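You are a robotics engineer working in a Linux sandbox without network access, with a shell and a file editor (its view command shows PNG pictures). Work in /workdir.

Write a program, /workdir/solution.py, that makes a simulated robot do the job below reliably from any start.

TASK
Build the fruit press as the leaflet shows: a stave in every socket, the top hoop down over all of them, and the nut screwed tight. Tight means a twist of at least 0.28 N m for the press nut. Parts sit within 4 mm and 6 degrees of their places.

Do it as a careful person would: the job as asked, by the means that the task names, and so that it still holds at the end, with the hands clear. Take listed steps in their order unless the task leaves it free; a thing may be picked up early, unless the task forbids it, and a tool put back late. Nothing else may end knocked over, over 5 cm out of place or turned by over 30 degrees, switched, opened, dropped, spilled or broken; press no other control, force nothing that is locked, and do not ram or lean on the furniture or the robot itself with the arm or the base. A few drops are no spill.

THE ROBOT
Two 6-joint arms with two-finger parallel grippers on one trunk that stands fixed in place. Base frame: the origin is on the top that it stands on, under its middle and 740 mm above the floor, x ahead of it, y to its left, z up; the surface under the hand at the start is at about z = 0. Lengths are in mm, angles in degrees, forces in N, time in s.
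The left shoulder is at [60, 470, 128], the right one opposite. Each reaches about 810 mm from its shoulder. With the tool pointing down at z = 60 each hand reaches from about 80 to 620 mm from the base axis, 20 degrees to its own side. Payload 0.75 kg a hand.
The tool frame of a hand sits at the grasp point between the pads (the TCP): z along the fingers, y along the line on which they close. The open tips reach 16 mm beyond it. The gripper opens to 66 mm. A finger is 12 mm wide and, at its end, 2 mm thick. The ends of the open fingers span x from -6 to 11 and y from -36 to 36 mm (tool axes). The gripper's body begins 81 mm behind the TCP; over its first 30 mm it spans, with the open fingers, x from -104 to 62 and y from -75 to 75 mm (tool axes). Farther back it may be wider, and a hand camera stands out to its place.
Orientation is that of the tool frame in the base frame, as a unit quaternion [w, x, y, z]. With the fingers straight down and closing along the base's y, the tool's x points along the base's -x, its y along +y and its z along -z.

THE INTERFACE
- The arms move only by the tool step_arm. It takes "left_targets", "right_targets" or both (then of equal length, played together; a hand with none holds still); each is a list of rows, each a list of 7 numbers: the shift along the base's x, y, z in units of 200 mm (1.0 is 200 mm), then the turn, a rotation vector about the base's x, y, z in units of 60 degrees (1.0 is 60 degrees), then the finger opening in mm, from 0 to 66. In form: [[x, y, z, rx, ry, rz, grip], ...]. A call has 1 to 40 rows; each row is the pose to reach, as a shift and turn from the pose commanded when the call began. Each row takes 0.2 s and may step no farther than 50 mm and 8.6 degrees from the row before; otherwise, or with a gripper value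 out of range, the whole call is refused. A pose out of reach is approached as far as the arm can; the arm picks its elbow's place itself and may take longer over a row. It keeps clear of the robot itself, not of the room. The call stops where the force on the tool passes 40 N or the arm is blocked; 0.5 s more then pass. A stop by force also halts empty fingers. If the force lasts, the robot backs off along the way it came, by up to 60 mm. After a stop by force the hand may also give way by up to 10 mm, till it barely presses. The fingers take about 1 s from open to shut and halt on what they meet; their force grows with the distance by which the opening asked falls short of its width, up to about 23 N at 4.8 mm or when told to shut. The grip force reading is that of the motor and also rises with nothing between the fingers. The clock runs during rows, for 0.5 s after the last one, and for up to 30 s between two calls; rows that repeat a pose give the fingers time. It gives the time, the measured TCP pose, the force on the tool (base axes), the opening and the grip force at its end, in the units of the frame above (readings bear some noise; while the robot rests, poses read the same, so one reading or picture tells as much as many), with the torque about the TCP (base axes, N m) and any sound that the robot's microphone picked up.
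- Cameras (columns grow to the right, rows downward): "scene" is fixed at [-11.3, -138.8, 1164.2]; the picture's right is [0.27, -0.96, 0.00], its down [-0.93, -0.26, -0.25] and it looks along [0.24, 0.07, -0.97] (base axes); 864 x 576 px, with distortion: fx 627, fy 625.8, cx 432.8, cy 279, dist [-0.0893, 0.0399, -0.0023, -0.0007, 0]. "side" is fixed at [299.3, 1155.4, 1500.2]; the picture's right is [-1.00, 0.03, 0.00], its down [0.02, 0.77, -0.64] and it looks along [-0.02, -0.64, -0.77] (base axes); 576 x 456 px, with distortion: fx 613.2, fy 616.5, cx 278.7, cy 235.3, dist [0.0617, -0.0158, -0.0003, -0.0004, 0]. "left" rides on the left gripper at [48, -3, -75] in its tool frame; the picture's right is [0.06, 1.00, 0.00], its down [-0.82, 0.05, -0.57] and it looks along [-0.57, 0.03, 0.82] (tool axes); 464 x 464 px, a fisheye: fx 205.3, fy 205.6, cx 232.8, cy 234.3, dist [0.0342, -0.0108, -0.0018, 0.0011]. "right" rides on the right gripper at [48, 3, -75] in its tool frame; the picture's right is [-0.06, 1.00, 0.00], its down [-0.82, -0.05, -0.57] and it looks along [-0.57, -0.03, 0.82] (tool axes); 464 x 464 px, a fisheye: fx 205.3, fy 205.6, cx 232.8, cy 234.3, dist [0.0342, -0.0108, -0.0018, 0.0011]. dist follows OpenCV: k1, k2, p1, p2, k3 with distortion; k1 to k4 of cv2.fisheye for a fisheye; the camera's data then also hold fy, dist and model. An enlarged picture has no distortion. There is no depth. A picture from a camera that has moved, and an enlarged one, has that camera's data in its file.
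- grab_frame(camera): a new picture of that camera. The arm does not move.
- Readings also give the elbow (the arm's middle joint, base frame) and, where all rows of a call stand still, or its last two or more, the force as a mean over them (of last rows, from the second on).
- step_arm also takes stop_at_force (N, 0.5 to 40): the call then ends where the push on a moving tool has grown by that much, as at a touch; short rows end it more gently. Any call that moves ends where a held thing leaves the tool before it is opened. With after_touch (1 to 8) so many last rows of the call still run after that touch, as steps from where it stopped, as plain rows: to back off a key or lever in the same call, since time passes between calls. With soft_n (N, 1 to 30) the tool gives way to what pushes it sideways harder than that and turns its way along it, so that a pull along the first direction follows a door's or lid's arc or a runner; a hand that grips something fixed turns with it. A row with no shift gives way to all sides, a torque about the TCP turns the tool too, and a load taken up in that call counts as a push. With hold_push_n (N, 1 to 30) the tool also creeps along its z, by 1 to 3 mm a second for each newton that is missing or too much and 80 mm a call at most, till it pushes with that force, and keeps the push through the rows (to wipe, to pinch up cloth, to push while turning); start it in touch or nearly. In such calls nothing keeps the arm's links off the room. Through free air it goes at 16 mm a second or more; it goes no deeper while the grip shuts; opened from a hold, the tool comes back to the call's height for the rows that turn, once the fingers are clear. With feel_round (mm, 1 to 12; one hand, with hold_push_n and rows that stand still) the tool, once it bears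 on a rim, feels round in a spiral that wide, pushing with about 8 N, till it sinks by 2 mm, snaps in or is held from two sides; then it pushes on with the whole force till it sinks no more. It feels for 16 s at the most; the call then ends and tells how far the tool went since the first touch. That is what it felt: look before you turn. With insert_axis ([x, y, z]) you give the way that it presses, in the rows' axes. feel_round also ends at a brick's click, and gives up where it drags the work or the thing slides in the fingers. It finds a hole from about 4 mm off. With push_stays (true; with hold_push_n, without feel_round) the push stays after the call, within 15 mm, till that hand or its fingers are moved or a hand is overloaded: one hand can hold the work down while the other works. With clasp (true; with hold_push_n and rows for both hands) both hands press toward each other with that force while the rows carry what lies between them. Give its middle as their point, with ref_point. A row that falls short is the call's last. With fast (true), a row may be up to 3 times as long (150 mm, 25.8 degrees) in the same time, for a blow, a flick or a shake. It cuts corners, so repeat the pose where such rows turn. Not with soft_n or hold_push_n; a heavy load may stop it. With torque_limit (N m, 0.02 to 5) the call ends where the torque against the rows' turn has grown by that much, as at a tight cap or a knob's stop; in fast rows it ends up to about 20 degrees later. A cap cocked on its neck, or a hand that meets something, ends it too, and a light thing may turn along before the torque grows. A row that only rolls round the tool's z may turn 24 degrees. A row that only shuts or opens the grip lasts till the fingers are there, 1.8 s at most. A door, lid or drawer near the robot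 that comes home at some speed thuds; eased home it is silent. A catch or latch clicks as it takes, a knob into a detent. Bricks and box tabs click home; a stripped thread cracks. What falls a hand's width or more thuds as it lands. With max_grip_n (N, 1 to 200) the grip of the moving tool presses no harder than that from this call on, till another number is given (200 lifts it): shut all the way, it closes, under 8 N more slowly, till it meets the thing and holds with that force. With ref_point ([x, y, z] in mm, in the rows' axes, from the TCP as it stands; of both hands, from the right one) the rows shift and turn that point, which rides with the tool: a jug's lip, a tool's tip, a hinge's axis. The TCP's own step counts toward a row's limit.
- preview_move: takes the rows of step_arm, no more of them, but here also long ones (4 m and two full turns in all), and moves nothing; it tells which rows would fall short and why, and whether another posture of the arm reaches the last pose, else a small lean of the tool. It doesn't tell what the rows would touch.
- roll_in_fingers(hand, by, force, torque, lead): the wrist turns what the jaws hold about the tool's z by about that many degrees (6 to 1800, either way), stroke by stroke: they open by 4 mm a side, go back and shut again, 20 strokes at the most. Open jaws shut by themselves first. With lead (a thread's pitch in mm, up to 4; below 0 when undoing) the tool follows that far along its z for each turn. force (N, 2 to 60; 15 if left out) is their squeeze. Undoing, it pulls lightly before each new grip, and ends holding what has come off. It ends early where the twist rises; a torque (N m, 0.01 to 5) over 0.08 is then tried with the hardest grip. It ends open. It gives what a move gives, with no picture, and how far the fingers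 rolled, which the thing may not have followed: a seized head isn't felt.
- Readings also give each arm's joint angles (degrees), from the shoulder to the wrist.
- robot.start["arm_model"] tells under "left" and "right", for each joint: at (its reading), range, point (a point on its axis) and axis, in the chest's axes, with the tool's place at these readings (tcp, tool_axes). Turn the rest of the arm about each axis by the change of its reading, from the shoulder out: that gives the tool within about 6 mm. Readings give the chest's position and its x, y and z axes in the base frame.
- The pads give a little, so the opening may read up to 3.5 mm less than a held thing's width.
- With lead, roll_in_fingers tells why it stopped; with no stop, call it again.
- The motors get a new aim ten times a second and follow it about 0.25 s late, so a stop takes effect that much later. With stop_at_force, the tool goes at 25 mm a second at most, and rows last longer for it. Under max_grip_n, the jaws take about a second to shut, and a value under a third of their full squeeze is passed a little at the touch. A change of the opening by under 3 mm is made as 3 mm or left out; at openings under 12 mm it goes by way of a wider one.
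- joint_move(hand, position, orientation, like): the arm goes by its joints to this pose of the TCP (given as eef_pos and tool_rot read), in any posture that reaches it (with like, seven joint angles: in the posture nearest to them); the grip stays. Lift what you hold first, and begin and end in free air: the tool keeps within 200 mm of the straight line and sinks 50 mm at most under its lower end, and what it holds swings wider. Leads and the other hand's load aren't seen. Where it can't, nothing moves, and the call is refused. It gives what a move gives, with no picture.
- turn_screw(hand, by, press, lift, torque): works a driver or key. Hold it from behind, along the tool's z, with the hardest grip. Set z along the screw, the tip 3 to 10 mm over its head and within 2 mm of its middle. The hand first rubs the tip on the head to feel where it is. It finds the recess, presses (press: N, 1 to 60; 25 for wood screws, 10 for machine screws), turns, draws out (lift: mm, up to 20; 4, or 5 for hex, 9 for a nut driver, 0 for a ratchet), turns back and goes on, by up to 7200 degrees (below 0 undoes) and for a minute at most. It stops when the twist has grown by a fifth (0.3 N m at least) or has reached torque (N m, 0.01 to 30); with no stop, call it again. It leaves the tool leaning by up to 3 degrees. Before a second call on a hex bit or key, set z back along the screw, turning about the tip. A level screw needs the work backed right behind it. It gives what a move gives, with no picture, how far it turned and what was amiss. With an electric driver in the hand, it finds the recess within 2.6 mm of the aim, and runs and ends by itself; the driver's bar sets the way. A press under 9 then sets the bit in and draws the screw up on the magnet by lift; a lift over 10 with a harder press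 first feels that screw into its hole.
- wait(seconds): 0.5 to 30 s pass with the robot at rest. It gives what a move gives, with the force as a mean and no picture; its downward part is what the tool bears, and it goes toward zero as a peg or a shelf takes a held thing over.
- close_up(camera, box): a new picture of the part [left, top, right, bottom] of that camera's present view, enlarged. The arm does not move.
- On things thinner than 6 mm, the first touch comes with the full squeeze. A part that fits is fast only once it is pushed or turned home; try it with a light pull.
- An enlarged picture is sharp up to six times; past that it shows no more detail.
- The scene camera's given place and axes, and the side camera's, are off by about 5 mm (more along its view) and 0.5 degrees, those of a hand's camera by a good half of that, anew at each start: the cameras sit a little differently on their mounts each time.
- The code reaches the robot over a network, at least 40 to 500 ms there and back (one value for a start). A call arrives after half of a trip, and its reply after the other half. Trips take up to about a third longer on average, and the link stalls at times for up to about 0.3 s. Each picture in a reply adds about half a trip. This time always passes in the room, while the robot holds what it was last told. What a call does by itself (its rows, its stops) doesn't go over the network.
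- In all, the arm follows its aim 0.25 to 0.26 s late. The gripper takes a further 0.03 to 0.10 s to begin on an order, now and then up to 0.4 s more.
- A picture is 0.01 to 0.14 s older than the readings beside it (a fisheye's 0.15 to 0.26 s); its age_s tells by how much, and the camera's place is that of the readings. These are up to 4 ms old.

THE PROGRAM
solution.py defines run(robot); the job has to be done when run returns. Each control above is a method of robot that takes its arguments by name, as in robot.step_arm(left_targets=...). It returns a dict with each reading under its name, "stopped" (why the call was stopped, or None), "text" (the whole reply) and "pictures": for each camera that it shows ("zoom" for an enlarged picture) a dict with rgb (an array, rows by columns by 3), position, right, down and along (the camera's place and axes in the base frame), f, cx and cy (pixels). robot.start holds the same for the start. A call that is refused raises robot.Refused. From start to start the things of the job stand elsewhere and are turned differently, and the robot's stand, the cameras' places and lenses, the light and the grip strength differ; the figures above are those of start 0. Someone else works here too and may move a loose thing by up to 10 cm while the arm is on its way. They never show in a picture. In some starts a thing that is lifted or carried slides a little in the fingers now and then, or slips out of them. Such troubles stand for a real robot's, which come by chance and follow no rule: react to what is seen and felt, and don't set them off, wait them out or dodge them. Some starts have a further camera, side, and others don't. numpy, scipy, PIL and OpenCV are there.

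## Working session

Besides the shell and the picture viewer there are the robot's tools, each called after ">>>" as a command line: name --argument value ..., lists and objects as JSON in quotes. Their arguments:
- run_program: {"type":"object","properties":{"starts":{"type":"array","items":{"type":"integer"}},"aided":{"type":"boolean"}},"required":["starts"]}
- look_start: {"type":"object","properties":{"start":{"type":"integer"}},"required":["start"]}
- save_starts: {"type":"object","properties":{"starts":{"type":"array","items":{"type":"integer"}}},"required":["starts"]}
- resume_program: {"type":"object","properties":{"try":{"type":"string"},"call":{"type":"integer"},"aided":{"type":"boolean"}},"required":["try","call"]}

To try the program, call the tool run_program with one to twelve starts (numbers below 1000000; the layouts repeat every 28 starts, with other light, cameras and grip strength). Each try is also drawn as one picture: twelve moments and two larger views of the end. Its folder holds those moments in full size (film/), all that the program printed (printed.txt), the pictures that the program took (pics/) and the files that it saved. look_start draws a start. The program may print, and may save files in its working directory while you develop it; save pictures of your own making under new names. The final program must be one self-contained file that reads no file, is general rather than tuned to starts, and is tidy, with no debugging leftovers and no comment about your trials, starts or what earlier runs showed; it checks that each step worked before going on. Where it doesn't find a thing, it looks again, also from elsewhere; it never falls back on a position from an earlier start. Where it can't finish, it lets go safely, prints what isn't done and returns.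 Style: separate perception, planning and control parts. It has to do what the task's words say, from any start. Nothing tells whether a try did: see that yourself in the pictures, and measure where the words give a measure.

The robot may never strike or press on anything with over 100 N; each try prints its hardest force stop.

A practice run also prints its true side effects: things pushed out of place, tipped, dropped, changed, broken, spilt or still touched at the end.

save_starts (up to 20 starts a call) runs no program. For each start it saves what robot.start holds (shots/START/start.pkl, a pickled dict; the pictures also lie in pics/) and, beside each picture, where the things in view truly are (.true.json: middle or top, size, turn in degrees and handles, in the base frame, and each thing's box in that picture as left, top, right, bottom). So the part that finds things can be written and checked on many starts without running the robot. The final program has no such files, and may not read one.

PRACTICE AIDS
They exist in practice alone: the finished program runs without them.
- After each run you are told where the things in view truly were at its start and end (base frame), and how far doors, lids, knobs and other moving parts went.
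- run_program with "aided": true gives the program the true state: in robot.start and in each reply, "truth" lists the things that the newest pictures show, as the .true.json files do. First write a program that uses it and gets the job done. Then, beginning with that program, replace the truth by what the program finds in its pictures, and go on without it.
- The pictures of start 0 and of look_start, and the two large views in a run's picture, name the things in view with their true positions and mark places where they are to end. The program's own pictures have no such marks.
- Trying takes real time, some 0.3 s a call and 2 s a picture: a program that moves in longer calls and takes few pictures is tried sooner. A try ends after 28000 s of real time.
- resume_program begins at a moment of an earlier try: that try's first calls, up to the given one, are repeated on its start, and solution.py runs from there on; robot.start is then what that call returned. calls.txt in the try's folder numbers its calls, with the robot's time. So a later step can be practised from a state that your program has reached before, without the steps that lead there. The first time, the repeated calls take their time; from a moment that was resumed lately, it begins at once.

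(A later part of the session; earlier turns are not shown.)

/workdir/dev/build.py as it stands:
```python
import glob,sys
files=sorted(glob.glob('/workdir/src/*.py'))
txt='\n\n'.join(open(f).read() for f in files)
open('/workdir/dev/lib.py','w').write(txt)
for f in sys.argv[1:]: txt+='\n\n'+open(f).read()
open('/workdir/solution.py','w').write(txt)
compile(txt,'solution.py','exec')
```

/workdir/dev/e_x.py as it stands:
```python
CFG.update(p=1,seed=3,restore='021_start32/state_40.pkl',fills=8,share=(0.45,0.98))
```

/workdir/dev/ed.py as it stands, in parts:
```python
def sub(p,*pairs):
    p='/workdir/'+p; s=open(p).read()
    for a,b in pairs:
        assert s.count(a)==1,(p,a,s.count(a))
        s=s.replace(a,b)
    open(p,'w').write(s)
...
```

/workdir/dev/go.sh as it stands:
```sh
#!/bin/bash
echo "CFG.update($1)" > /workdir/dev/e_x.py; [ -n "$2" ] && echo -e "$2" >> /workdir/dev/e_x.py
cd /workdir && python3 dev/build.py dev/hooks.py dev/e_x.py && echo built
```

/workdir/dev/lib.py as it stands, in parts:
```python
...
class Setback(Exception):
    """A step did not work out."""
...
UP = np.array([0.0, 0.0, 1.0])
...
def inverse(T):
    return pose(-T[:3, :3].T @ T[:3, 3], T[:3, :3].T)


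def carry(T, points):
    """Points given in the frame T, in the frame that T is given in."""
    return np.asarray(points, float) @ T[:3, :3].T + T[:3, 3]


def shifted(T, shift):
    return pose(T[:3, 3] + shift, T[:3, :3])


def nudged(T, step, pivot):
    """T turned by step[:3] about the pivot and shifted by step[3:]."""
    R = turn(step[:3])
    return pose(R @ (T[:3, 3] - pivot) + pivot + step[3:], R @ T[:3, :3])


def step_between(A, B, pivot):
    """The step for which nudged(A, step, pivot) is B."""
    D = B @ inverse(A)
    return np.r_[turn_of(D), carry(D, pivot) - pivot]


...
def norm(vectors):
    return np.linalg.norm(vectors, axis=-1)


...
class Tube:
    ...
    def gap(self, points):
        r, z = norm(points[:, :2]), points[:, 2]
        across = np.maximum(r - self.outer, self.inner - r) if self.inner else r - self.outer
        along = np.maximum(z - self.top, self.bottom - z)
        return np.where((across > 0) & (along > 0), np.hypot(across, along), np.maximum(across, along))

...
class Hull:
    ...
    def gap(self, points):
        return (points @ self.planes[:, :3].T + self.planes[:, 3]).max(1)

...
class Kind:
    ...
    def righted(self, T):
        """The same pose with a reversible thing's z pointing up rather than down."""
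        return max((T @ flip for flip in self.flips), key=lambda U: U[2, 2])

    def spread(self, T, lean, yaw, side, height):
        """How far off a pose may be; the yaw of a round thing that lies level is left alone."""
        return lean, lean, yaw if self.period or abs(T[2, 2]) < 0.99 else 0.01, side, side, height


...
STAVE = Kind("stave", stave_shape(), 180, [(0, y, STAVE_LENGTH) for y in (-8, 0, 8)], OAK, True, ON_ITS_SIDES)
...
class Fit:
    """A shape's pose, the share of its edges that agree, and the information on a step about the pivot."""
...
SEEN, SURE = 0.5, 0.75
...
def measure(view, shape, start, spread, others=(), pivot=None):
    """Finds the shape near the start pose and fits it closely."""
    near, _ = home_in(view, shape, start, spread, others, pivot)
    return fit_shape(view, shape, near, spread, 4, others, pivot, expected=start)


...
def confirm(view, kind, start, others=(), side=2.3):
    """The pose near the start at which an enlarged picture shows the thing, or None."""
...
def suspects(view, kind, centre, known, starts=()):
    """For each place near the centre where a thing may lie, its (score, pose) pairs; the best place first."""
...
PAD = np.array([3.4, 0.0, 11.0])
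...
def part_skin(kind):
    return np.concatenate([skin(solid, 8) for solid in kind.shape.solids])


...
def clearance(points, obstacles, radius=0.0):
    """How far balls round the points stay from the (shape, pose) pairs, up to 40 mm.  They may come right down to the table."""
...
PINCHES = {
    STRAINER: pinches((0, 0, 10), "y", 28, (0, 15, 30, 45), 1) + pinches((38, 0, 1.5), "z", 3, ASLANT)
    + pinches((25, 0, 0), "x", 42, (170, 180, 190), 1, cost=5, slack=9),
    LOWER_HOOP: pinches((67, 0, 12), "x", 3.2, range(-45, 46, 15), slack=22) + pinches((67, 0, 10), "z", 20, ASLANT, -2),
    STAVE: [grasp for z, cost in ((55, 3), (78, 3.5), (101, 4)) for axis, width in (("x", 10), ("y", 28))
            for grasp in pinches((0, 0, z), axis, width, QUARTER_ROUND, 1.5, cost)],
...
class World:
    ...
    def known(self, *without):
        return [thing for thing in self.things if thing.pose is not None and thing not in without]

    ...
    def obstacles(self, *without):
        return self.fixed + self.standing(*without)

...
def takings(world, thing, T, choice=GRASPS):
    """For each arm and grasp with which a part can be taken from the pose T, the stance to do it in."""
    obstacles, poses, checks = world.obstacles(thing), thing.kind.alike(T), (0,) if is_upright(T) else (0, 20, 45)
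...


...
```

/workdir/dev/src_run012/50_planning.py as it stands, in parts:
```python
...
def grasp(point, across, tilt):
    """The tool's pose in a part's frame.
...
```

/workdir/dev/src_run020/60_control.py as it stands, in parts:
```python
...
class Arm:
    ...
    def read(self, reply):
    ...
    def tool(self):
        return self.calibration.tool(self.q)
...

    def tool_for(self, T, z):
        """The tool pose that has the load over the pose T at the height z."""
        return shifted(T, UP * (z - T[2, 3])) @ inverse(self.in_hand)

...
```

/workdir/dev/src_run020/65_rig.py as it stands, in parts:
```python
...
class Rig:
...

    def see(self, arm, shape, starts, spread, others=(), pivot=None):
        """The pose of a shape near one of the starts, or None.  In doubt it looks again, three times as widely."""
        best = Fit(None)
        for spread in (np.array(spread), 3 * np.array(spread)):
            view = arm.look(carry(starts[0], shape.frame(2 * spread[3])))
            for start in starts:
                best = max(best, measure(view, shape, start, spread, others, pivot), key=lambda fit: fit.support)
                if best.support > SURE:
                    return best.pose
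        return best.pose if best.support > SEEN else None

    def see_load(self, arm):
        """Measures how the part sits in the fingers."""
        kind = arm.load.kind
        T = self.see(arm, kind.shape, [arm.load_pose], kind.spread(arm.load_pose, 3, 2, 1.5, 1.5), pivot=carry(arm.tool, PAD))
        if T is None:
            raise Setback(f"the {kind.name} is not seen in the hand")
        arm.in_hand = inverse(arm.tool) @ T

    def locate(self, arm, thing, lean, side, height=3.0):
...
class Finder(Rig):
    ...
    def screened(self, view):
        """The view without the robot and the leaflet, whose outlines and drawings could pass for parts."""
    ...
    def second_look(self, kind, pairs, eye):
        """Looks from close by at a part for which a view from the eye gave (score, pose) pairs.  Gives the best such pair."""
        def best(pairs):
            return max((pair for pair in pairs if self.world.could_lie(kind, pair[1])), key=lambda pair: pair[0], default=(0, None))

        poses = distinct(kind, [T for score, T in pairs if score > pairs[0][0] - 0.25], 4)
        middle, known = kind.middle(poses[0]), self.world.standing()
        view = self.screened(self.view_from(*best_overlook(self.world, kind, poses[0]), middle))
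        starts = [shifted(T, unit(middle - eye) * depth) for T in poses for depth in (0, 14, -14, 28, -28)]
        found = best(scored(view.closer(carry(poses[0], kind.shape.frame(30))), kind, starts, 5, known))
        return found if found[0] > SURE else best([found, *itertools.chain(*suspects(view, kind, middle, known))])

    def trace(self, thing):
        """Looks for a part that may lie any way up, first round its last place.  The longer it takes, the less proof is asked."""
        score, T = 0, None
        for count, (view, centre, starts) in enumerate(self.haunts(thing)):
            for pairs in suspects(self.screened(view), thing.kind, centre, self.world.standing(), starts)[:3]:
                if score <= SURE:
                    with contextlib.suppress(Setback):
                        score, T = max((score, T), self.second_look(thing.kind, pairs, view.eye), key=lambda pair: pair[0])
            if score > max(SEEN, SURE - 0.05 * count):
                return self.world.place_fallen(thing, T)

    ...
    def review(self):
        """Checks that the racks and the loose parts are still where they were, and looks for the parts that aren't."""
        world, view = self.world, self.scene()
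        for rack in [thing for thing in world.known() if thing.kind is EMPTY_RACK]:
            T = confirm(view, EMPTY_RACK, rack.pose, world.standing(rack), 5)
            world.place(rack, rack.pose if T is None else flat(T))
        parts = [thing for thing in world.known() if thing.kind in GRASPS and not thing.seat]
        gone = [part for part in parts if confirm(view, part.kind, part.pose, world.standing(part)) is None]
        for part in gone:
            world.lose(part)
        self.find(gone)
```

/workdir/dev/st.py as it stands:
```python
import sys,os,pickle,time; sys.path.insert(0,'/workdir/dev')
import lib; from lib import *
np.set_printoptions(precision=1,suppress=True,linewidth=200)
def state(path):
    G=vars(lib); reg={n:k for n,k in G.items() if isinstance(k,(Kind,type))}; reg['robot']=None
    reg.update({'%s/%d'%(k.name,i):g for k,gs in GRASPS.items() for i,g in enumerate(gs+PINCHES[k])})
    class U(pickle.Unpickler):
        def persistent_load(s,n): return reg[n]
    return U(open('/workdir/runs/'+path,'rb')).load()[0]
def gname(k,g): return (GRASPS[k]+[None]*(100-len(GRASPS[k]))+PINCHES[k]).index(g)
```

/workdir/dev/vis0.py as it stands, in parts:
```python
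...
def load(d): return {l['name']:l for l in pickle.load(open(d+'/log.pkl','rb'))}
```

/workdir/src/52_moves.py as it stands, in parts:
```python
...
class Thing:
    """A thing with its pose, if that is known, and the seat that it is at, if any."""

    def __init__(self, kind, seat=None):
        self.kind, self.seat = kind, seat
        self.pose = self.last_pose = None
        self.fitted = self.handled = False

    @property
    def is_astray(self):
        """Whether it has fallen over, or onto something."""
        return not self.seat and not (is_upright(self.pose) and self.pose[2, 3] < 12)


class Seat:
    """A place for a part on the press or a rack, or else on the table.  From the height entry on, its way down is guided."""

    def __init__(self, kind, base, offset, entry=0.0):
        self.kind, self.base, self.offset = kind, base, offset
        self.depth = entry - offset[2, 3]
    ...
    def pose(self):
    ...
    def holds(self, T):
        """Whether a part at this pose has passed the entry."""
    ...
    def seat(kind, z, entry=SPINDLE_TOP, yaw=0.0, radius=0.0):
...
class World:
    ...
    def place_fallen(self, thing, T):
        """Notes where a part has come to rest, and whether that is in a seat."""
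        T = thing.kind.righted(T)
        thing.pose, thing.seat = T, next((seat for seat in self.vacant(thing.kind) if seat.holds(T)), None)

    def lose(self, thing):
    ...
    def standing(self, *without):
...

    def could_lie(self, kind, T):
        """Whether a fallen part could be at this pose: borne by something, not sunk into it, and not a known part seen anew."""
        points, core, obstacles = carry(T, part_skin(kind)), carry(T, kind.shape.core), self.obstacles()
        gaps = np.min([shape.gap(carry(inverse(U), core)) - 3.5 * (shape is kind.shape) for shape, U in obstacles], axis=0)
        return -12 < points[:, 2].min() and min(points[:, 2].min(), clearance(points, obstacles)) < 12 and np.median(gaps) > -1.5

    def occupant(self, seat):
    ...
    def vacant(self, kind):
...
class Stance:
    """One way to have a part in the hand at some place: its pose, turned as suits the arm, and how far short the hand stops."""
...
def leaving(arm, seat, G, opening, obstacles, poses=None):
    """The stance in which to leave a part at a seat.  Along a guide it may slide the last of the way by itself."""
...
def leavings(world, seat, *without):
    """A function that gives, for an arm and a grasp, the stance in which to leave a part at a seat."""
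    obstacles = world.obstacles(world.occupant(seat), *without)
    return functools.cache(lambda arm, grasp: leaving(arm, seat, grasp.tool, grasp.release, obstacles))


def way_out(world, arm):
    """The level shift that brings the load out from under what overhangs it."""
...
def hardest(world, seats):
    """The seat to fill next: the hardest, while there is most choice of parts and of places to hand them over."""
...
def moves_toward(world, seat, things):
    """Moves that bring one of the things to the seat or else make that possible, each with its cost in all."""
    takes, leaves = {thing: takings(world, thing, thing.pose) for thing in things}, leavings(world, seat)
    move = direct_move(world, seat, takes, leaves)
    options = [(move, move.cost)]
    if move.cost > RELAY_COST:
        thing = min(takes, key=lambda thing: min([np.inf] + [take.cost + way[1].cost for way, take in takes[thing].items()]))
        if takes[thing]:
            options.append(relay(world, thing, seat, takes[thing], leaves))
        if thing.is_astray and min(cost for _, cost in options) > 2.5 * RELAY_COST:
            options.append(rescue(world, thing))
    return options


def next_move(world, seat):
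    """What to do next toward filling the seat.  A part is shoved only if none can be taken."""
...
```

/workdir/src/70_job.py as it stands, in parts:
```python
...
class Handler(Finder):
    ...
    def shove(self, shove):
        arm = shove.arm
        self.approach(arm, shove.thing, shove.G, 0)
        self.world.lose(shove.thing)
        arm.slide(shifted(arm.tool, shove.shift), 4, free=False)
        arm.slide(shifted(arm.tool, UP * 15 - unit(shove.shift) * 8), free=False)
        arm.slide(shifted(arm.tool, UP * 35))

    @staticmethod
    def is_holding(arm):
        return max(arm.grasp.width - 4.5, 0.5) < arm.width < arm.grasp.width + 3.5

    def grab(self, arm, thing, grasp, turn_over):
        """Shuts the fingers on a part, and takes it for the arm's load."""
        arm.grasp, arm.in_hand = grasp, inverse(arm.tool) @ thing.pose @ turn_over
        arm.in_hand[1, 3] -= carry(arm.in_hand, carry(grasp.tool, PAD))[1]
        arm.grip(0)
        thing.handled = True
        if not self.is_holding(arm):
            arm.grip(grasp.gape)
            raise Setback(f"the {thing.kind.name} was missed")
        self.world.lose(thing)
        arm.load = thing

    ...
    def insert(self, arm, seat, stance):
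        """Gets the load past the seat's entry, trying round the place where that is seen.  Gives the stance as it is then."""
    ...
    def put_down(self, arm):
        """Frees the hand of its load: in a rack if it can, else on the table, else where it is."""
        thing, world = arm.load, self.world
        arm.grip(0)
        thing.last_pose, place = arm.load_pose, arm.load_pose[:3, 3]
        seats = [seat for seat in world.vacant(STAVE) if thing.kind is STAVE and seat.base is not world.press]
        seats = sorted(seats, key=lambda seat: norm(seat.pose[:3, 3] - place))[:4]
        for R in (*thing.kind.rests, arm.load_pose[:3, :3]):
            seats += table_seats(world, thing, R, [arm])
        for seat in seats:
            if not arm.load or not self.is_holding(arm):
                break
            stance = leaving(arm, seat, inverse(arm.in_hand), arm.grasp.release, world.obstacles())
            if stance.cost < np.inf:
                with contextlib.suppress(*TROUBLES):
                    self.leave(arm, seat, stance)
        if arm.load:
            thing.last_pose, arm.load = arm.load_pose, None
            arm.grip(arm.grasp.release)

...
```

```bash
cd /workdir; grep -n 'CHECKPOINT call 307' runs/023_start32/log.txt; awk '/CHECKPOINT call 307/,/CHECKPOINT call 405/' runs/023_start32/log.txt | tr -s ' ' | cut -c1-170 | grep -v '^ slide\|^ trim'
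```

```text
291:CHECKPOINT call 307
CHECKPOINT call 307
MOVE stave left grasp 7 cost 5.7 drop 0 RELAY from [365.3 418.5 13.8] to [-57.6 0. 40. ] (6.6s)
 go l [136.3 503.3 68. ] lean 49.9 w17.9 c308 t682 +1 
 grip l [136.2 503.3 68. ] lean 49.9 w25.8 c309 t683 +1 
 #141 STAVE 0.94 n225 [ 1.2 -0.5 0.3 1.5 1.6 -4. ]
 #142 STAVE 0.95 n226 [ 0. 0.1 0. -1. -0.3 -0.6]
 grip l [138.3 504.5 16.8] lean 48.9 w8.7 c315 t689 +1 
 #143 STAVE 0.97 n177 [-0.3 -0.3 0. -0.7 -0.1 0.5]
 see_load l [ 49.3 440.3 40.8] lean 88.5 w8.7 c317 t692 +1 [0.4 0. 0.4 0. 0.1 0.2]
 go l [-57.1 -0.7 93.2] lean 0.7 w8.7 c319 t704 +2 
 #144 STAVE 0.88 n187 [ 0.4 0.4 -0.8 0.4 0.6 -0.5]
 see_load l [-57.5 0.6 92.7] lean 0.6 w8.7 c320 t704 +1 [ 0. -0.4 1.1 0.1 -0.7 -0.1]
 #145 PRESS 0.88 n256 [ 0.2 0.1 -0.1 0.5 -0.1 -1.3]
 peck=False l [-52.6 -0.1 67.8] lean 0.5 w10.1 c329 t715 +7 
 #146 STAVE 0.73 n158 [-6.3 -3.2 -3. -0.7 1.1 2.7]
 #147 STAVE 0.78 n160 [-5.1 -3.4 -3.6 -1.4 1.4 6.3]
 see_load l [-52. -4.6 78.2] lean 5.7 w9.0 c332 t717 +2 [ 5.1 3. 4.5 1.6 -1.5 -6.7]
 peck=False l [-49.5 2.6 59.7] lean 1.0 w9.0 c339 t726 +7 
 #148 STAVE 0.70 n164 [-2.7 1.6 1.6 1.1 0.1 0. ]
 #149 STAVE 0.59 n123 [-10.4 2.1 -0.6 2. -2.8 1.4]
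 see_load l [-58.3 2.8 62.2] lean 2.3 w9.0 c342 t728 +2 [ 7.8 1.2 3. 0.3 -1.7 -6.8]
 peck=False l [-57.4 -1.5 62.6] lean 0.7 w8.7 c349 t737 +7 
 #150 STAVE 0.60 n140 [1.8 0.3 0.1 0. 0.1 2.6]
 #151 STAVE 0.51 n60 [ -4.1 -13.9 0.4 -7.5 -3.8 4.2]
 see_load l [-65.4 5.6 68. ] lean 3.1 w9.0 c352 t738 +2 [ 6.2 0.9 2.8 0.4 -2.3 -9.2]
 peck=False l [-55.7 -7.2 64.3] lean 1.0 w8.7 c359 t747 +7 
 #152 STAVE 0.52 n109 [-3.9 -1.6 -2.8 -1.3 0.2 0.3]
 #153 STAVE 0.54 n64 [ -3.9 -13.3 0.6 -5.9 -4.4 0.6]
 see_load l [-45.5 -12.5 69.3] lean 13.4 w8.7 c362 t749 +2 [ 10.5 13.9 1.3 6.6 2.1 -10.8]
 go l [-67.1 0.6 62.4] lean 3.8 w8.7 c363 t754 +1 
 #154 STAVE 0.61 n71 [ 1.6 -6.1 0. 0.7 0.3 0. ]
 #155 STAVE 0.63 n72 [ 1.3 -8.4 2.4 -2.1 2. 3.3]
 see_load l [-56.4 4.6 65.2] lean 7.3 w8.7 c365 t754 +2 [ 9.7 21.9 -2.5 8.5 -0.3 -15. ]
 #156 PRESS 0.87 n268 [-0.3 -0.2 0. 0.8 -0.3 1.3]
SETBACK the stave has slid in the fingers c367 persist/advance/leave/insert/stance_as_held
 grip l [-66.8 3.6 68. ] lean 2.7 w8.7 c368 t759 +1 
 go l [-25.1 171.9 51.4] lean 1.2 w8.7 c369 t765 +1 
 #157 STAVE 0.63 n72 [ 5.9 -2.3 -0.7 1.5 3.2 -1.8]
 #158 STAVE 0.62 n72 [ 4. -3.3 0.1 -0.4 5. -3.8]
 see_load l [-20.2 183.9 49.9] lean 6.6 w8.7 c371 t765 +2 [ 3.5 23.2 -3.2 7.5 -3.5 -13.5]
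 #159 other 0.66 n229 [-0.9 -1.1 0.5 10.3 0. 1.7]
 #160 other 0.71 n250 [-1.1 -1.7 0.7 10.8 -0.4 1.3]
 peck=True l [-17.4 171.4 15.2] lean 0.3 w8.7 c378 t774 +4 
 grip l [ -4.9 169.8 115.8] lean 42.6 w17.9 c380 t776 +1 
 #161 STAVE 0.30 n58 [-1.1 1.1 -2.6 0.8 -0.2 -2.5]
 #162 STAVE 0.36 n67 [ 2.1 -1.5 -3.1 -2.1 -7.6 -18.9]
SETBACK the stave is not seen where it should be c383 persist/free_hands/put_down/leave/locate
 go l [-179.2 487.1 282.4] lean 4.4 w17.9 c384 t786 +1 
 #163 EMPTY_RACK 0.75 n202 [ 1.2 0.8 -0.7 -6.5 1. -12.6]
 #164 EMPTY_RACK 0.90 n159 [ 1.4 -0.5 0. -0.3 0.4 3.9]
 #165 TOP_HOOP 0.99 n387 [ 0. -0. 0. 0. -0. -2.5]
 #166 PLATE 0.96 n408 [ 0. -0.2 0. 0.1 -0. -5.8]
 #167 BLOCK 0.88 n220 [ 0.7 -0.8 0.1 0. -0.2 -8.6]
 #168 BLOCK 0.91 n227 [ -0.2 -0. -0. -0.2 0. -11.6]
 #169 NUT 0.97 n291 [-0.1 -0.3 -0. -0.2 -0.1 -5. ]
 #170 WASHER 0.96 n164 [ 0. -0. 0. 0.2 0.1 -5.4]
 #171 STAVE 0.44 n71 [-0.2 -0.1 -0.6 -2.7 -0.3 -4.5]
 #173 scored [(np.float64(0.03), [323, -74, 63], 8), (np.float64(0.02), [343, -67, 52], 1)]
 #174 scored [(np.float64(0.0), [372, -55, 52], 0), (np.float64(0.0), [357, -57, 78], 3)]
 #175 scored [(np.float64(0.87), [292, -36, 62], 70), (np.float64(0.52), [260, -37, 146], 112), (np.float64(0.49), [297, -35, 41], 123)]
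 #176 scored [(np.float64(0.72), [288, -36, 71], 111), (np.float64(0.38), [284, -13, 67], 8), (np.float64(0.28), [262, -30, 96], 8)]
 #177 scored [(np.float64(0.39), [288, -40, 145], 24), (np.float64(0.28), [331, -46, 49], 153), (np.float64(0.26), [327, -35, 53], 156)]
 #172 suspects stave at [298.5 -36.6 66.7] [(0.87, [292, -36, 62], 70), (0.72, [288, -36, 71], 111), (0.39, [288, -40, 145], 24)] 16.5s
 go r [-24.6 -15.1 261.4] lean 0.5 w65.8 c402 t814 +1 
 grip r [-24.7 -15.2 262.2] lean 0.5 w65.8 c403 t815 +1 
 #178 PRESS 0.85 n602 [ 0.3 0.2 -0.1 1. 1. 0.4]
 #179 scored [(np.float64(0.91), [298, -36, 73], 71), (np.float64(0.9), [298, -36, 73], 71), (np.float64(0.89), [298, -36, 74], 70)]
 #179 SECOND stave 0.91 at [298.3 -35.7 73.3] lean 71
CHECKPOINT call 405
```

```bash
cd /workdir; grep -h 'see_load' runs/02[123]_*/log.txt | tr -s ' ' | sed 's/.*+[0-9]* \[/[/' | python3 -c "
import sys,numpy as np
np.set_printoptions(precision=1,suppress=True,linewidth=200)
A=np.array([[float(x) for x in l.strip().strip('[]').split()] for l in sys.stdin])
print(len(A)); print(np.percentile(np.abs(A),[50,90,97,100],axis=0))
"; cat dev/tfall.py
```

```text
178
[[ 0.3  0.3  0.1  0.4  0.4  0.6]
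 [ 1.   1.2  0.5  1.   1.1  1.9]
 [ 3.2  6.9  2.7  1.8  1.7  6.1]
 [10.5 23.2  8.6  8.5  3.5 15. ]]
from tplan import *
def name(k,g): return tilt(g) if g in GRASPS[k] else 'p%d'%PINCHES[k].index(g)
def do(w,seat):
    line=''
    for k in range(5):
        t=time.time()
        try: m=next_move(w,seat)
        except Setback as e: return line+' FAIL(%.0fs)'%(time.time()-t)
        if isinstance(m,Shove): line+=' SHOVE %s %s:%.0f'%(m.arm.hand[0],m.shift.round(),m.cost); m.thing.pose=shifted(m.thing.pose,m.shift-12*unit(m.shift)); continue
        if isinstance(m,Swap):
            c,q,g,st=meeting(w,m.arm,seat.kind,m.grasp.tool,m.grasp.width); o=w.other(m.arm)
            return line+' SWAP %s%s:%.0f meet %.1f %s %s %s (%.0fs)'%(m.arm.hand[0],name(seat.kind,m.grasp),m.cost,c,tilt(g),q.round(),o.calibration.joints(st.pose@g.tool).round(),time.time()-t)
        line+=' %s%s:%.0f'%(m.arm.hand[0].upper(),name(seat.kind,m.grasp),m.cost)+('' if m.seat.base else '>T%.0f'%lean_of(m.leave.pose))+'(%.0fs)'%(time.time()-t); m.thing.pose=seat.kind.righted(m.leave.pose); m.thing.seat=m.seat if m.seat.base else None
        if m.seat is seat: return line
    return line+' LOOP'
rng=np.random.default_rng(int(sys.argv[1]))
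for k,R in [(STRAINER,UPSIDE_DOWN),(PLATE,UPSIDE_DOWN),(TOP_HOOP,UPSIDE_DOWN),(NUT,UPSIDE_DOWN),(BLOCK,ON_ITS_SIDES[0]),(BLOCK,ON_ITS_SIDES[1]),(STAVE,ON_ITS_SIDES[0]),(STAVE,ON_ITS_SIDES[0]),(STAVE,ON_ITS_SIDES[1]),(STAVE,ON_ITS_SIDES[1])]:
    s=int(rng.integers(28)); w=mkworld(s); th=next(t for t in w.things if t.kind is k); th.seat=None
    for _ in range(1000):
        Q=about_z(rng.uniform(0,360))@R; p=np.r_[rng.uniform(100,520),rng.uniform(-400,400),0]; mid=Q@k.shape.bounds[0]
        T=pose(p+np.r_[-mid[:2],-(part_skin(k)@Q[2]).min()],Q)
        if clearance(carry(T,part_skin(k)),w.obstacles(th))>2: break
    th.pose=T; th.handled=True
    print(s,k.name,p[:2].round(),'lean %.0f'%lean_of(T),do(w,next(x for x in w.seats if x.kind is k)),flush=True)
```

```bash
cd /workdir; for f in runs/01[2-9]_*/log.txt runs/02[0-3]_*/log.txt; do awk '/^MOVE|^SWAP/{k=$2" "$3; for(i=1;i<=NF;i++) if($i=="grasp"||$i=="pinch") g=$(i+1)} /see_load/{s=$0; sub(/.*\+[0-9]* +\[/,"",s); sub(/\]/,"",s); print k"|"g"|"s}' $f; done | python3 -c "
import sys,numpy as np,collections
np.set_printoptions(precision=1,suppress=True,linewidth=200)
D=collections.defaultdict(list)
for l in sys.stdin:
    k,g,s=l.strip().split('|'); k=k.replace(' left','').replace(' right','')
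    try: v=[float(x) for x in s.split()]
    except: continue
    if len(v)==6: D[k].append(v)
for k,A in D.items():
    A=np.array(A); print(k,len(A),np.percentile(np.abs(A),90,axis=0),np.abs(A).max(0))
"
```

```text
strainer disc 38 [0.4 6.8 0.5 2.3 0.4 4.4] [ 3.8 50.2  0.6  4.3  0.6  4.8]
lower hoop 17 [0.6 3.5 0.4 0.4 1.8 1.5] [0.9 4.1 0.4 0.6 2.1 1.9]
stave 182 [3.4 0.6 0.5 0.5 1.4 1.6] [24.3 23.2  4.5  8.5  3.5 15. ]
top hoop 15 [0.9 3.3 0.4 1.  1.8 1.8] [11.5  4.5  0.9  1.   2.5  2.4]
press plate 11 [0.5 0.6 0.2 0.9 0.5 1.1] [0.5 0.7 0.3 1.1 0.6 1.1]
press block 22 [0.6 0.5 0.3 1.  0.6 1.1] [0.7 0.6 0.5 1.1 0.6 1.7]
washer 15 [0.7 3.7 0.3 1.5 0.6 0.7] [ 1.1 18.6  0.5  1.8  0.6  1.3]
press nut 13 [0.7 0.7 6.9 2.4 1.  1.2] [0.9 7.7 8.6 2.8 1.1 1.4]
```

```bash
cd /workdir/dev; cat > /tmp/t.py <<'E'
from st import *
b=state('023_start32/state_276.pkl'); w=b.world
th=[t for t in w.known() if t.kind is STAVE and t.is_astray][0]
T0=th.pose; print(T0, carry(inverse(w.press.pose),carry(T0,[(0,0,0),(0,0,110)])))
b2=state('023_start32/state_405.pkl'); th2=[t for t in b2.world.known() if t.kind is STAVE and t.is_astray][0]; print(th2.pose, carry(inverse(w.press.pose),carry(th2.pose,[(0,0,0),(0,0,110)])))
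for dz in (0,2,4,6):
    T=shifted(T0,UP*dz); t=time.time()
    print(dz, clearance(carry(T,part_skin(STAVE)),w.obstacles(th)), len(takings(w,th,T)), len(takings(w,th,T,PINCHES)), time.time()-t)
print(clearance(carry(th2.pose,part_skin(STAVE)),w.obstacles(th)))
E
OMP_NUM_THREADS=1 PYTHONPATH=/workdir/dev timeout 300 python3 /tmp/t.py; python3 dv.py 23 111 179 2>&1 | tail -2
```

```text
Traceback (most recent call last):
  File "/tmp/t.py", line 1, in <module>
    from st import *
  File "/workdir/dev/st.py", line 2, in <module>
    import lib; from lib import *
    ^^^^^^^^^^
  File "/workdir/dev/lib.py", line 14, in <module>
    import cv2
ModuleNotFoundError: No module named 'cv2'
```

View /workdir/v/a.png

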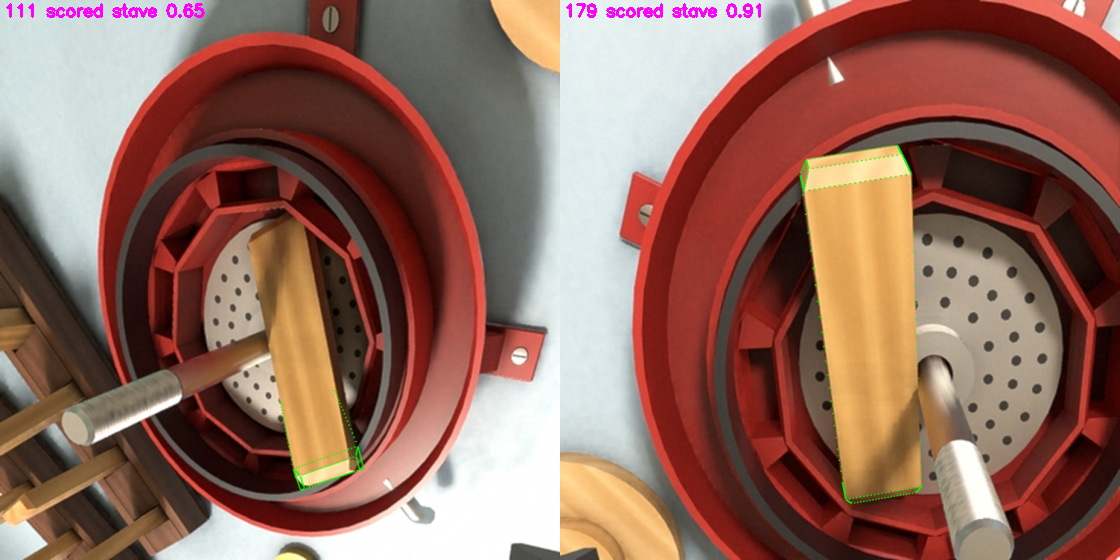

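```bash
cd /workdir/dev; OMP_NUM_THREADS=1 PYTHONPATH=/workdir/dev:$PYTHONPATH timeout 300 python3 /tmp/t.py
```

```text
[[  0.4   0.3  -0.9 346.7]
 [ -0.2   0.9   0.2 -48.4]
 [  0.9   0.1   0.4  43. ]
 [  0.    0.    0.    1. ]] [[ 30.1 -28.1  43. ]
 [-66.3  -4.4  90.5]]
[[  0.3   0.2  -0.9 348.2]
 [  0.    1.    0.3 -50. ]
 [  0.9  -0.1   0.3  55. ]
 [  0.    0.    0.    1. ]] [[ 31.6 -29.7  55. ]
 [-68.1  -1.2  91.6]]
0 -2.5058955285533777 0 0 4.794992923736572
2 -1.8770036097464704 4 16 3.921623945236206
4 -1.3812637238271819 12 22 3.9860081672668457
6 -0.34010534137993886 12 22 4.078000545501709
-0.5245980841220161
```

```bash
cd /workdir/dev; ls ../runs/023_start32 ../runs/023_start32/film; awk '/CHECKPOINT call 405/,0' ../runs/023_start32/log.txt | tr -s ' ' | cut -c1-200 | head -30; python3 dv.py 23 180 182 188 189
```

```text
../runs/023_start32:
calls.txt
film
film.png
log.pkl
log.txt
moves.pkl
pics
printed.txt
solution.py
state_101.pkl
state_125.pkl
state_154.pkl
state_179.pkl
state_276.pkl
state_307.pkl
state_40.pkl
state_405.pkl
state_65.pkl

../runs/023_start32/film:
00_0s.png
01_40s.png
02_93s.png
03_128s.png
04_209s.png
05_272s.png
06_400s.png
07_516s.png
08_585s.png
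09_685s.png
10_791s.png
11_867s.png
CHECKPOINT call 405
 go r [-173.9 -458.4 281.5] lean 5.8 w65.8 c406 t822 +1 
 #181 scored [(np.float64(0.49), [318, 147, 58], 91), (np.float64(0.48), [269, 132, 163], 70), (np.float64(0.46), [261, 129, 166], 47)]
 #182 scored [(np.float64(0.56), [326, 250, 51], 7), (np.float64(0.49), [320, 244, 52], 165), (np.float64(0.44), [266, 230, 146], 21)]
 #183 scored [(np.float64(0.48), [249, 221, 188], 161), (np.float64(0.38), [326, 253, 16], 105), (np.float64(0.29), [292, 247, 67], 82)]
 #184 scored [(np.float64(0.89), [380, 141, 54], 7), (np.float64(0.6), [385, 138, 62], 16), (np.float64(0.39), [397, 130, 79], 39)]
 #185 scored [(np.float64(0.57), [280, 134, 142], 98), (np.float64(0.42), [301, 143, 95], 98), (np.float64(0.36), [318, 132, 61], 50)]
 #186 scored [(np.float64(0.2), [296, -20, 77], 13), (0.0, [327, -20, 55], 0), (0.0, [327, -20, 55], 3)]
 #180 suspects stave at [300.2 150.3 59.3] [(0.89, [380, 141, 54], 7), (0.57, [280, 134, 142], 98), (0.56, [326, 250, 51], 7), (0.49, [318, 147, 58], 91), (0.48, [249, 221, 188], 161)] 19.6s
 go l [ 3.1 230.8 251.5] lean 24.8 w17.9 c415 t848 +1 
 grip l [ 4. 231. 252.1] lean 25.1 w66.1 c416 t849 +1 
 #187 other 0.69 n342 [-1.7 0.9 0.3 2.8 2.2 1.4]
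 #188 scored [(np.float64(0.83), [382, 136, 61], 8), (np.float64(0.81), [379, 141, 64], 7), (np.float64(0.81), [379, 140, 64], 7)]
 #190 scored [(np.float64(0.5), [304, 156, 94], 33), (np.float64(0.48), [321, 124, 49], 78), (np.float64(0.45), [318, 118, 58], 20)]
 #191 scored [(np.float64(0.63), [336, 151, 78], 63), (np.float64(0.5), [327, 139, 95], 19), (np.float64(0.47), [330, 129, 79], 66)]
 #192 scored [(np.float64(0.37), [298, 160, 35], 18), (np.float64(0.32), [311, 155, 45], 17), (np.float64(0.26), [308, 130, 48], 113)]
 #193 scored [(np.float64(0.69), [385, 244, 34], 137), (np.float64(0.52), [354, 239, 24], 9), (np.float64(0.48), [374, 240, 57], 179)]
 #189 suspects stave at [379.6 140.5 54.4] [(0.69, [385, 244, 34], 137), (0.63, [336, 151, 78], 63), (0.5, [304, 156, 94], 33), (0.37, [298, 160, 35], 18)] 17.3s
Traceback (most recent call last):
 File "solution.py", line 2625, in run
 try: _G.get('experiment',_run)(robot)
 ~~~~~~~~~~~~~~~~~~~~~~~~~^^^^^^^
 File "solution.py", line 2649, in resumed
 try: b.build()
 ~~~~~~~^^
 File "solution.py", line 2470, in build
 self.fill(hardest(self.world, seats))
 ~~~~~~~~~^^^^^^^^^^^^^^^^^^^^^^^^^^^^
 File "solution.py", line 2634, in fill
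 _fill(self,seat); CFG['fills']-=1
```

View /workdir/v/a.png

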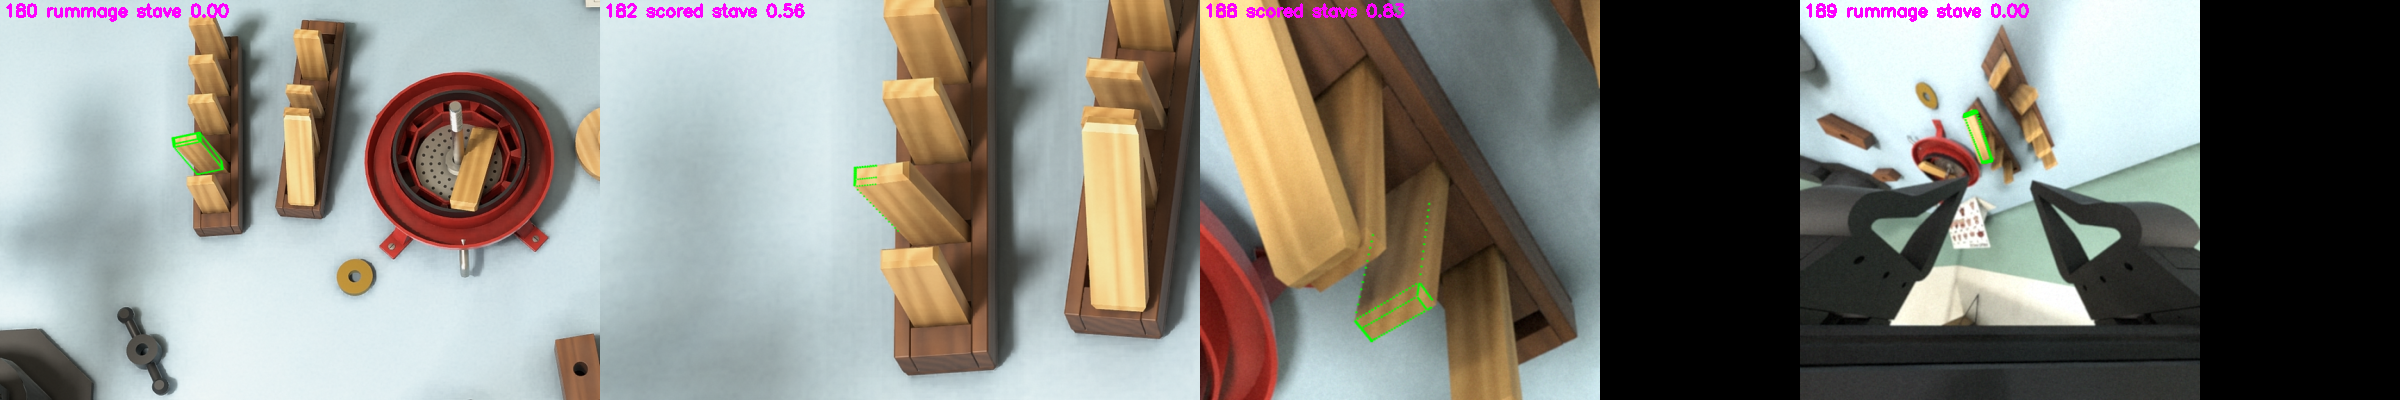

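```bash
cd /workdir; cp -r src dev/src_run023; cat dev/ed.py; cat > /tmp/e.py <<'E'
import sys; sys.path.insert(0,'/workdir/dev')
from ed import *
sub('src/52_moves.py',
('''        """Notes where a part has come to rest, and whether that is in a seat."""
        T = thing.kind.righted(T)
        thing.pose, thing.seat = T, next((seat for seat in self.vacant(thing.kind) if seat.holds(T)), None)
''','''        """Notes where a part has come to rest: in a seat, or else on top of what bears it."""
        T = thing.kind.righted(T)
        thing.seat = next((seat for seat in self.vacant(thing.kind) if seat.holds(T)), None)
        points, obstacles = carry(T, part_skin(thing.kind)), self.obstacles(thing)
        rise = next((rise for rise in range(9) if thing.seat or clearance(points + UP * rise, obstacles) > -1), 0)
        thing.pose = shifted(T, UP * rise)
'''),
('''    def could_lie(self, kind, T):
        """Whether a fallen part could be at this pose: borne by something, not sunk into it, and not a known part seen anew."""
        points, core, obstacles = carry(T, part_skin(kind)), carry(T, kind.shape.core), self.obstacles()
        gaps = np.min([shape.gap(carry(inverse(U), core)) - 3.5 * (shape is kind.shape) for shape, U in obstacles], axis=0)
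        return -12 < points[:, 2].min() and min(points[:, 2].min(), clearance(points, obstacles)) < 12 and np.median(gaps) > -1.5
''','''    def is_new(self, kind, T):
        """Whether a part at this pose is other than those whose places are known."""
        twins = [thing.pose for thing in self.known() if thing.kind is kind]
        return all(np.median(kind.shape.gap(carry(inverse(U) @ T, kind.shape.core))) > 2 for U in twins)

    def could_lie(self, kind, T):
        """Whether a lost part could be at this pose: borne by something, and not sunk into it."""
        points, obstacles = carry(T, part_skin(kind)), self.obstacles()
        gaps = np.min([shape.gap(carry(inverse(U) @ T, kind.shape.core)) for shape, U in obstacles], axis=0)
        is_borne = -12 < points[:, 2].min() and min(points[:, 2].min(), clearance(points, obstacles)) < 12
        return is_borne and np.median(gaps) > -1.5 and self.is_new(kind, T)

    def is_blocked(self, seat, *without):
        """Whether a fallen part lies in the way down to a seat."""
        way = [carry(seat.pose, part_skin(seat.kind)) + UP * rise for rise in np.arange(0, max(seat.depth, 0) + 30, 5)]
        strays = [(thing.kind.shape, thing.pose) for thing in self.known(*without) if thing.is_astray]
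        return clearance(np.concatenate(way), strays) < 1
'''),
('''    obstacles = world.obstacles(world.occupant(seat), *without)
    return functools.cache(lambda arm, grasp: leaving(arm, seat, grasp.tool, grasp.release, obstacles))
''','''    obstacles = world.obstacles(world.occupant(seat), *without)
    if world.is_blocked(seat, *without):
        return lambda arm, grasp: Stance()
    return functools.cache(lambda arm, grasp: leaving(arm, seat, grasp.tool, grasp.release, obstacles))
'''),
('''    takes, leaves = {thing: takings(world, thing, thing.pose) for thing in things}, leavings(world, seat)
    move = direct_move''','''    takes = {thing: takings(world, thing, thing.pose) for thing in things}
    leaves = leavings(world, seat, *[thing for thing in things if thing.is_astray])
    move = direct_move'''))
sub('src/60_control.py',
('''    def tool_for(self, T, z):''','''    @property
    def is_holding(self):
        return max(self.grasp.width - 4.5, 0.5) < self.width < self.grasp.width + 3.5

    def could_hold(self, T):
        """Whether the pads would lie flat on the load if that were at the pose T."""
        G = self.grasp.tool
        step = step_between(G, inverse(T) @ self.tool, carry(G, PAD))
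        return norm(np.cross(step[:3], G[:3, 1])) < 12 and abs(step[3:] @ G[:3, 1]) < 4.5

    def tool_for(self, T, z):'''))
sub('src/65_rig.py',
('''    def see(self, arm, shape, starts, spread, others=(), pivot=None):
        """The pose of a shape near one of the starts, or None.  In doubt it looks again, three times as widely."""
        best = Fit(None)
''','''    def see(self, arm, shape, starts, spread, others=(), pivot=None, is_possible=lambda T: True):
        """The pose of a shape near one of the starts, or None.  In doubt it looks again, three times as widely."""
        best = Fit(None)
'''),
('''                best = max(best, measure(view, shape, start, spread, others, pivot), key=lambda fit: fit.support)
                if best.support > SURE:
''','''                fit = measure(view, shape, start, spread, others, pivot)
                best = fit if fit.support > best.support and is_possible(fit.pose) else best
                if best.support > SURE:
'''),
('''        """Measures how the part sits in the fingers."""
        kind = arm.load.kind
        T = self.see(arm, kind.shape, [arm.load_pose], kind.spread(arm.load_pose, 3, 2, 1.5, 1.5), pivot=carry(arm.tool, PAD))
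        if T is None:
            raise Setback(f"the {kind.name} is not seen in the hand")
        arm.in_hand = inverse(arm.tool) @ T
''','''        """Measures how the part sits in the fingers, in which it may have swung."""
        kind, pivot, taken = arm.load.kind, carry(arm.tool, PAD), arm.tool @ inverse(arm.grasp.tool)
        swung = [nudged(taken, np.r_[arm.tool[:3, 1] * angle, 0, 0, 0], pivot) for angle in (0, 15, -15, 30, -30, 50, -50)]
        for starts in ([arm.load_pose], swung) if arm.is_holding else ():
            T = self.see(arm, kind.shape, starts, kind.spread(arm.load_pose, 3, 2, 1.5, 1.5), (), pivot, arm.could_hold)
            if T is not None:
                arm.in_hand = inverse(arm.tool) @ T
                return
        raise Setback(f"the {kind.name} is not seen in the hand")
'''),
('''        def best(pairs):
            return max((pair for pair in pairs if self.world.could_lie(kind, pair[1])), key=lambda pair: pair[0], default=(0, None))
''','''        def best(pairs, default=(0, None)):
            return max([default] + [pair for pair in pairs if self.world.could_lie(kind, pair[1])], key=lambda pair: pair[0])
'''),
('''best([found, *itertools.chain(*suspects(view, kind, middle, known))])''','''best(itertools.chain(*suspects(view, kind, middle, known)), found)'''),
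('''            for pairs in suspects(self.screened(view), thing.kind, centre, self.world.standing(), starts)[:3]:
''','''            findings = suspects(self.screened(view), thing.kind, centre, self.world.standing(), starts)
            for pairs in [pairs for pairs in findings if self.world.is_new(thing.kind, pairs[0][1])][:3]:
'''),
('''gone = [part for part in parts if confirm(view''','''gone = [part for part in parts if part.is_astray or confirm(view'''),
('''        """Checks that the racks and the loose parts are still where they were, and looks for the parts that aren't."""''',
'''        """Checks that the racks and the loose parts are still where they were, and looks anew for those that aren't or have fallen."""'''))
sub('src/70_job.py',
('''    @staticmethod
    def is_holding(arm):
        return max(arm.grasp.width - 4.5, 0.5) < arm.width < arm.grasp.width + 3.5

''',''),
('''        seats = sorted(seats, key=lambda seat: norm(seat.pose[:3, 3] - place))[:4]
''','''        seats = sorted(itertools.filterfalse(world.is_blocked, seats), key=lambda seat: norm(seat.pose[:3, 3] - place))[:4]
'''))
s=open('src/70_job.py').read().replace('self.is_holding(arm)','arm.is_holding'); open('src/70_job.py','w').write(s)
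E
python3 /tmp/e.py; grep -n is_holding src/*; dev/go.sh ""
cat > /tmp/t.py <<'E'
from st import *
b=state('023_start32/state_276.pkl'); w=b.world
th=[t for t in w.known() if t.kind is STAVE and t.is_astray][0]
T=th.pose; th.pose=None; print(w.could_lie(STAVE,T)); w.place_fallen(th,T); print(th.pose[2,3]-T[2,3])
print([w.is_blocked(s) for s in w.seats if s.kind is STAVE])
t=time.time(); seat=hardest(w,w.steps[2]); m=next_move(w,seat); print(seat.offset[:3,3], m.thing is th, gname(STAVE,m.grasp), m.cost, m.seat is seat, time.time()-t)
E
cd dev; OMP_NUM_THREADS=1 PYTHONPATH=/workdir/dev:$PYTHONPATH timeout 300 python3 /tmp/t.py
```

```text
def sub(p,*pairs):
    p='/workdir/'+p; s=open(p).read()
    for a,b in pairs:
        assert s.count(a)==1,(p,a,s.count(a))
        s=s.replace(a,b)
    open(p,'w').write(s)
def cut(p,a,b,new):
    p='/workdir/'+p; s=open(p).read(); i=s.index(a); j=s.index(b,i) if b else len(s); open(p,'w').write(s[:i]+new+s[j:])
src/60_control.py:57:    def is_holding(self):
src/65_rig.py:98:        for starts in ([arm.load_pose], swung) if arm.is_holding else ():
src/70_job.py:46:        if not arm.is_holding:
src/70_job.py:152:        if not arm.is_holding:
src/70_job.py:169:            if not arm.load or not arm.is_holding:
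built
True
6.0
[np.False_, np.False_, np.False_, np.False_, False, np.False_, np.False_, np.True_, np.True_, np.False_, np.False_, np.False_, np.False_, np.False_, np.False_, np.False_, np.False_, np.False_, np.False_, np.False_]
[ 46.6 -33.9  40. ] True 9 5.307640271423333 True 2.509657144546509
```

```bash
cd /workdir; dev/go.sh "p=1,seed=3,restore='023_start32/state_154.pkl',fills=5,kinds=['stave'],share=(0.05,0.9)"
```

```text
built
```

>>> resume_program --try "023_start32" --call 154

```text
start 32: the program ran to its end; ended at 1466 s after 605 calls; force stops 0; side effects: none; picture: runs/024_start32/film.png
truly, at the start (base frame, mm): strainer disc middle [476.0, -3.0, 8.0], turned -161.0 degrees; lower hoop middle [477.0, 366.0, 10.0], turned 3.0 degrees; top hoop middle [350.0, -353.0, 10.0], turned -85.0 degrees; oak stave middle [293.0, 151.0, 61.0], turned -8.0 degrees; oak stave middle [338.0, 145.0, 61.0], turned -8.0 degrees; oak stave middle [383.0, 139.0, 61.0], turned -8.0 degrees; oak stave middle [427.0, 133.0, 61.0], turned -8.0 degrees; oak stave middle [472.0, 127.0, 61.0], turned -8.0 degrees; oak stave middle [278.0, 240.0, 61.0], turned 1.0 degrees; oak stave middle [323.0, 241.0, 61.0], turned 1.0 degrees; oak stave middle [368.0, 242.0, 61.0], turned 1.0 degrees; oak stave middle [413.0, 242.0, 61.0], turned 1.0 degrees; oak stave middle [458.0, 243.0, 61.0], turned 1.0 degrees; press plate middle [336.0, -192.0, 13.0], turned 21.0 degrees; press block middle [81.0, -132.0, 20.0], turned -174.0 degrees; press block middle [154.0, -284.0, 20.0], turned 50.0 degrees
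truly, at the end (base frame, mm): strainer disc middle [310.0, -20.0, 48.0], turned -122.0 degrees; lower hoop middle [483.0, 369.0, 10.0], turned 3.0 degrees; top hoop middle [350.0, -353.0, 10.0], turned -85.0 degrees; oak stave middle [321.0, -2.0, 69.0], turned -152.0 degrees; oak stave middle [357.0, -54.0, 95.0], turned -36.0 degrees; oak stave middle [386.0, 139.0, 61.0], turned -7.0 degrees; oak stave middle [429.0, 132.0, 61.0], turned -7.0 degrees; oak stave middle [328.0, -75.0, 95.0], turned -72.0 degrees; oak stave middle [368.0, -20.0, 95.0], turned -180.0 degrees; oak stave middle [357.0, 14.0, 95.0], turned 36.0 degrees; oak stave middle [372.0, 240.0, 61.0], turned 2.0 degrees; oak stave middle [416.0, 241.0, 61.0], turned 2.0 degrees; oak stave middle [328.0, 35.0, 95.0], turned -108.0 degrees; press plate middle [336.0, -192.0, 13.0], turned 21.0 degrees; press block middle [81.0, -132.0, 20.0], turned -174.0 degrees; press block middle [154.0, -284.0, 20.0], turned 50.0 degrees
Setback: injected drop
Setback: injected drop
Setback: the stave has moved
Setback: injected drop
Setback: injected drop
Setback: the left arm was stopped: stopped in row 8 (left hand): the held thing left the tool; the commanded pose is now the measured one
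Setback: injected drop
Setback: the rack has moved
Setback: the rack has moved
Setback: the rack has moved
Setback: the rack has moved
Setback: the rack has moved
Setback: injected drop
['a stave is not fitted', 'a stave is not fitted', 'a stave is not fitted', 'a stave is not fitted', 'a stave is not fitted', 'a top hoop is not fitted', 'a press plate is not fitted', 'a press block is not fitted', 'a press block is not fitted', 'a washer is not fitted', 'a press nut is not fitted', 'the press nut is not tight']
```

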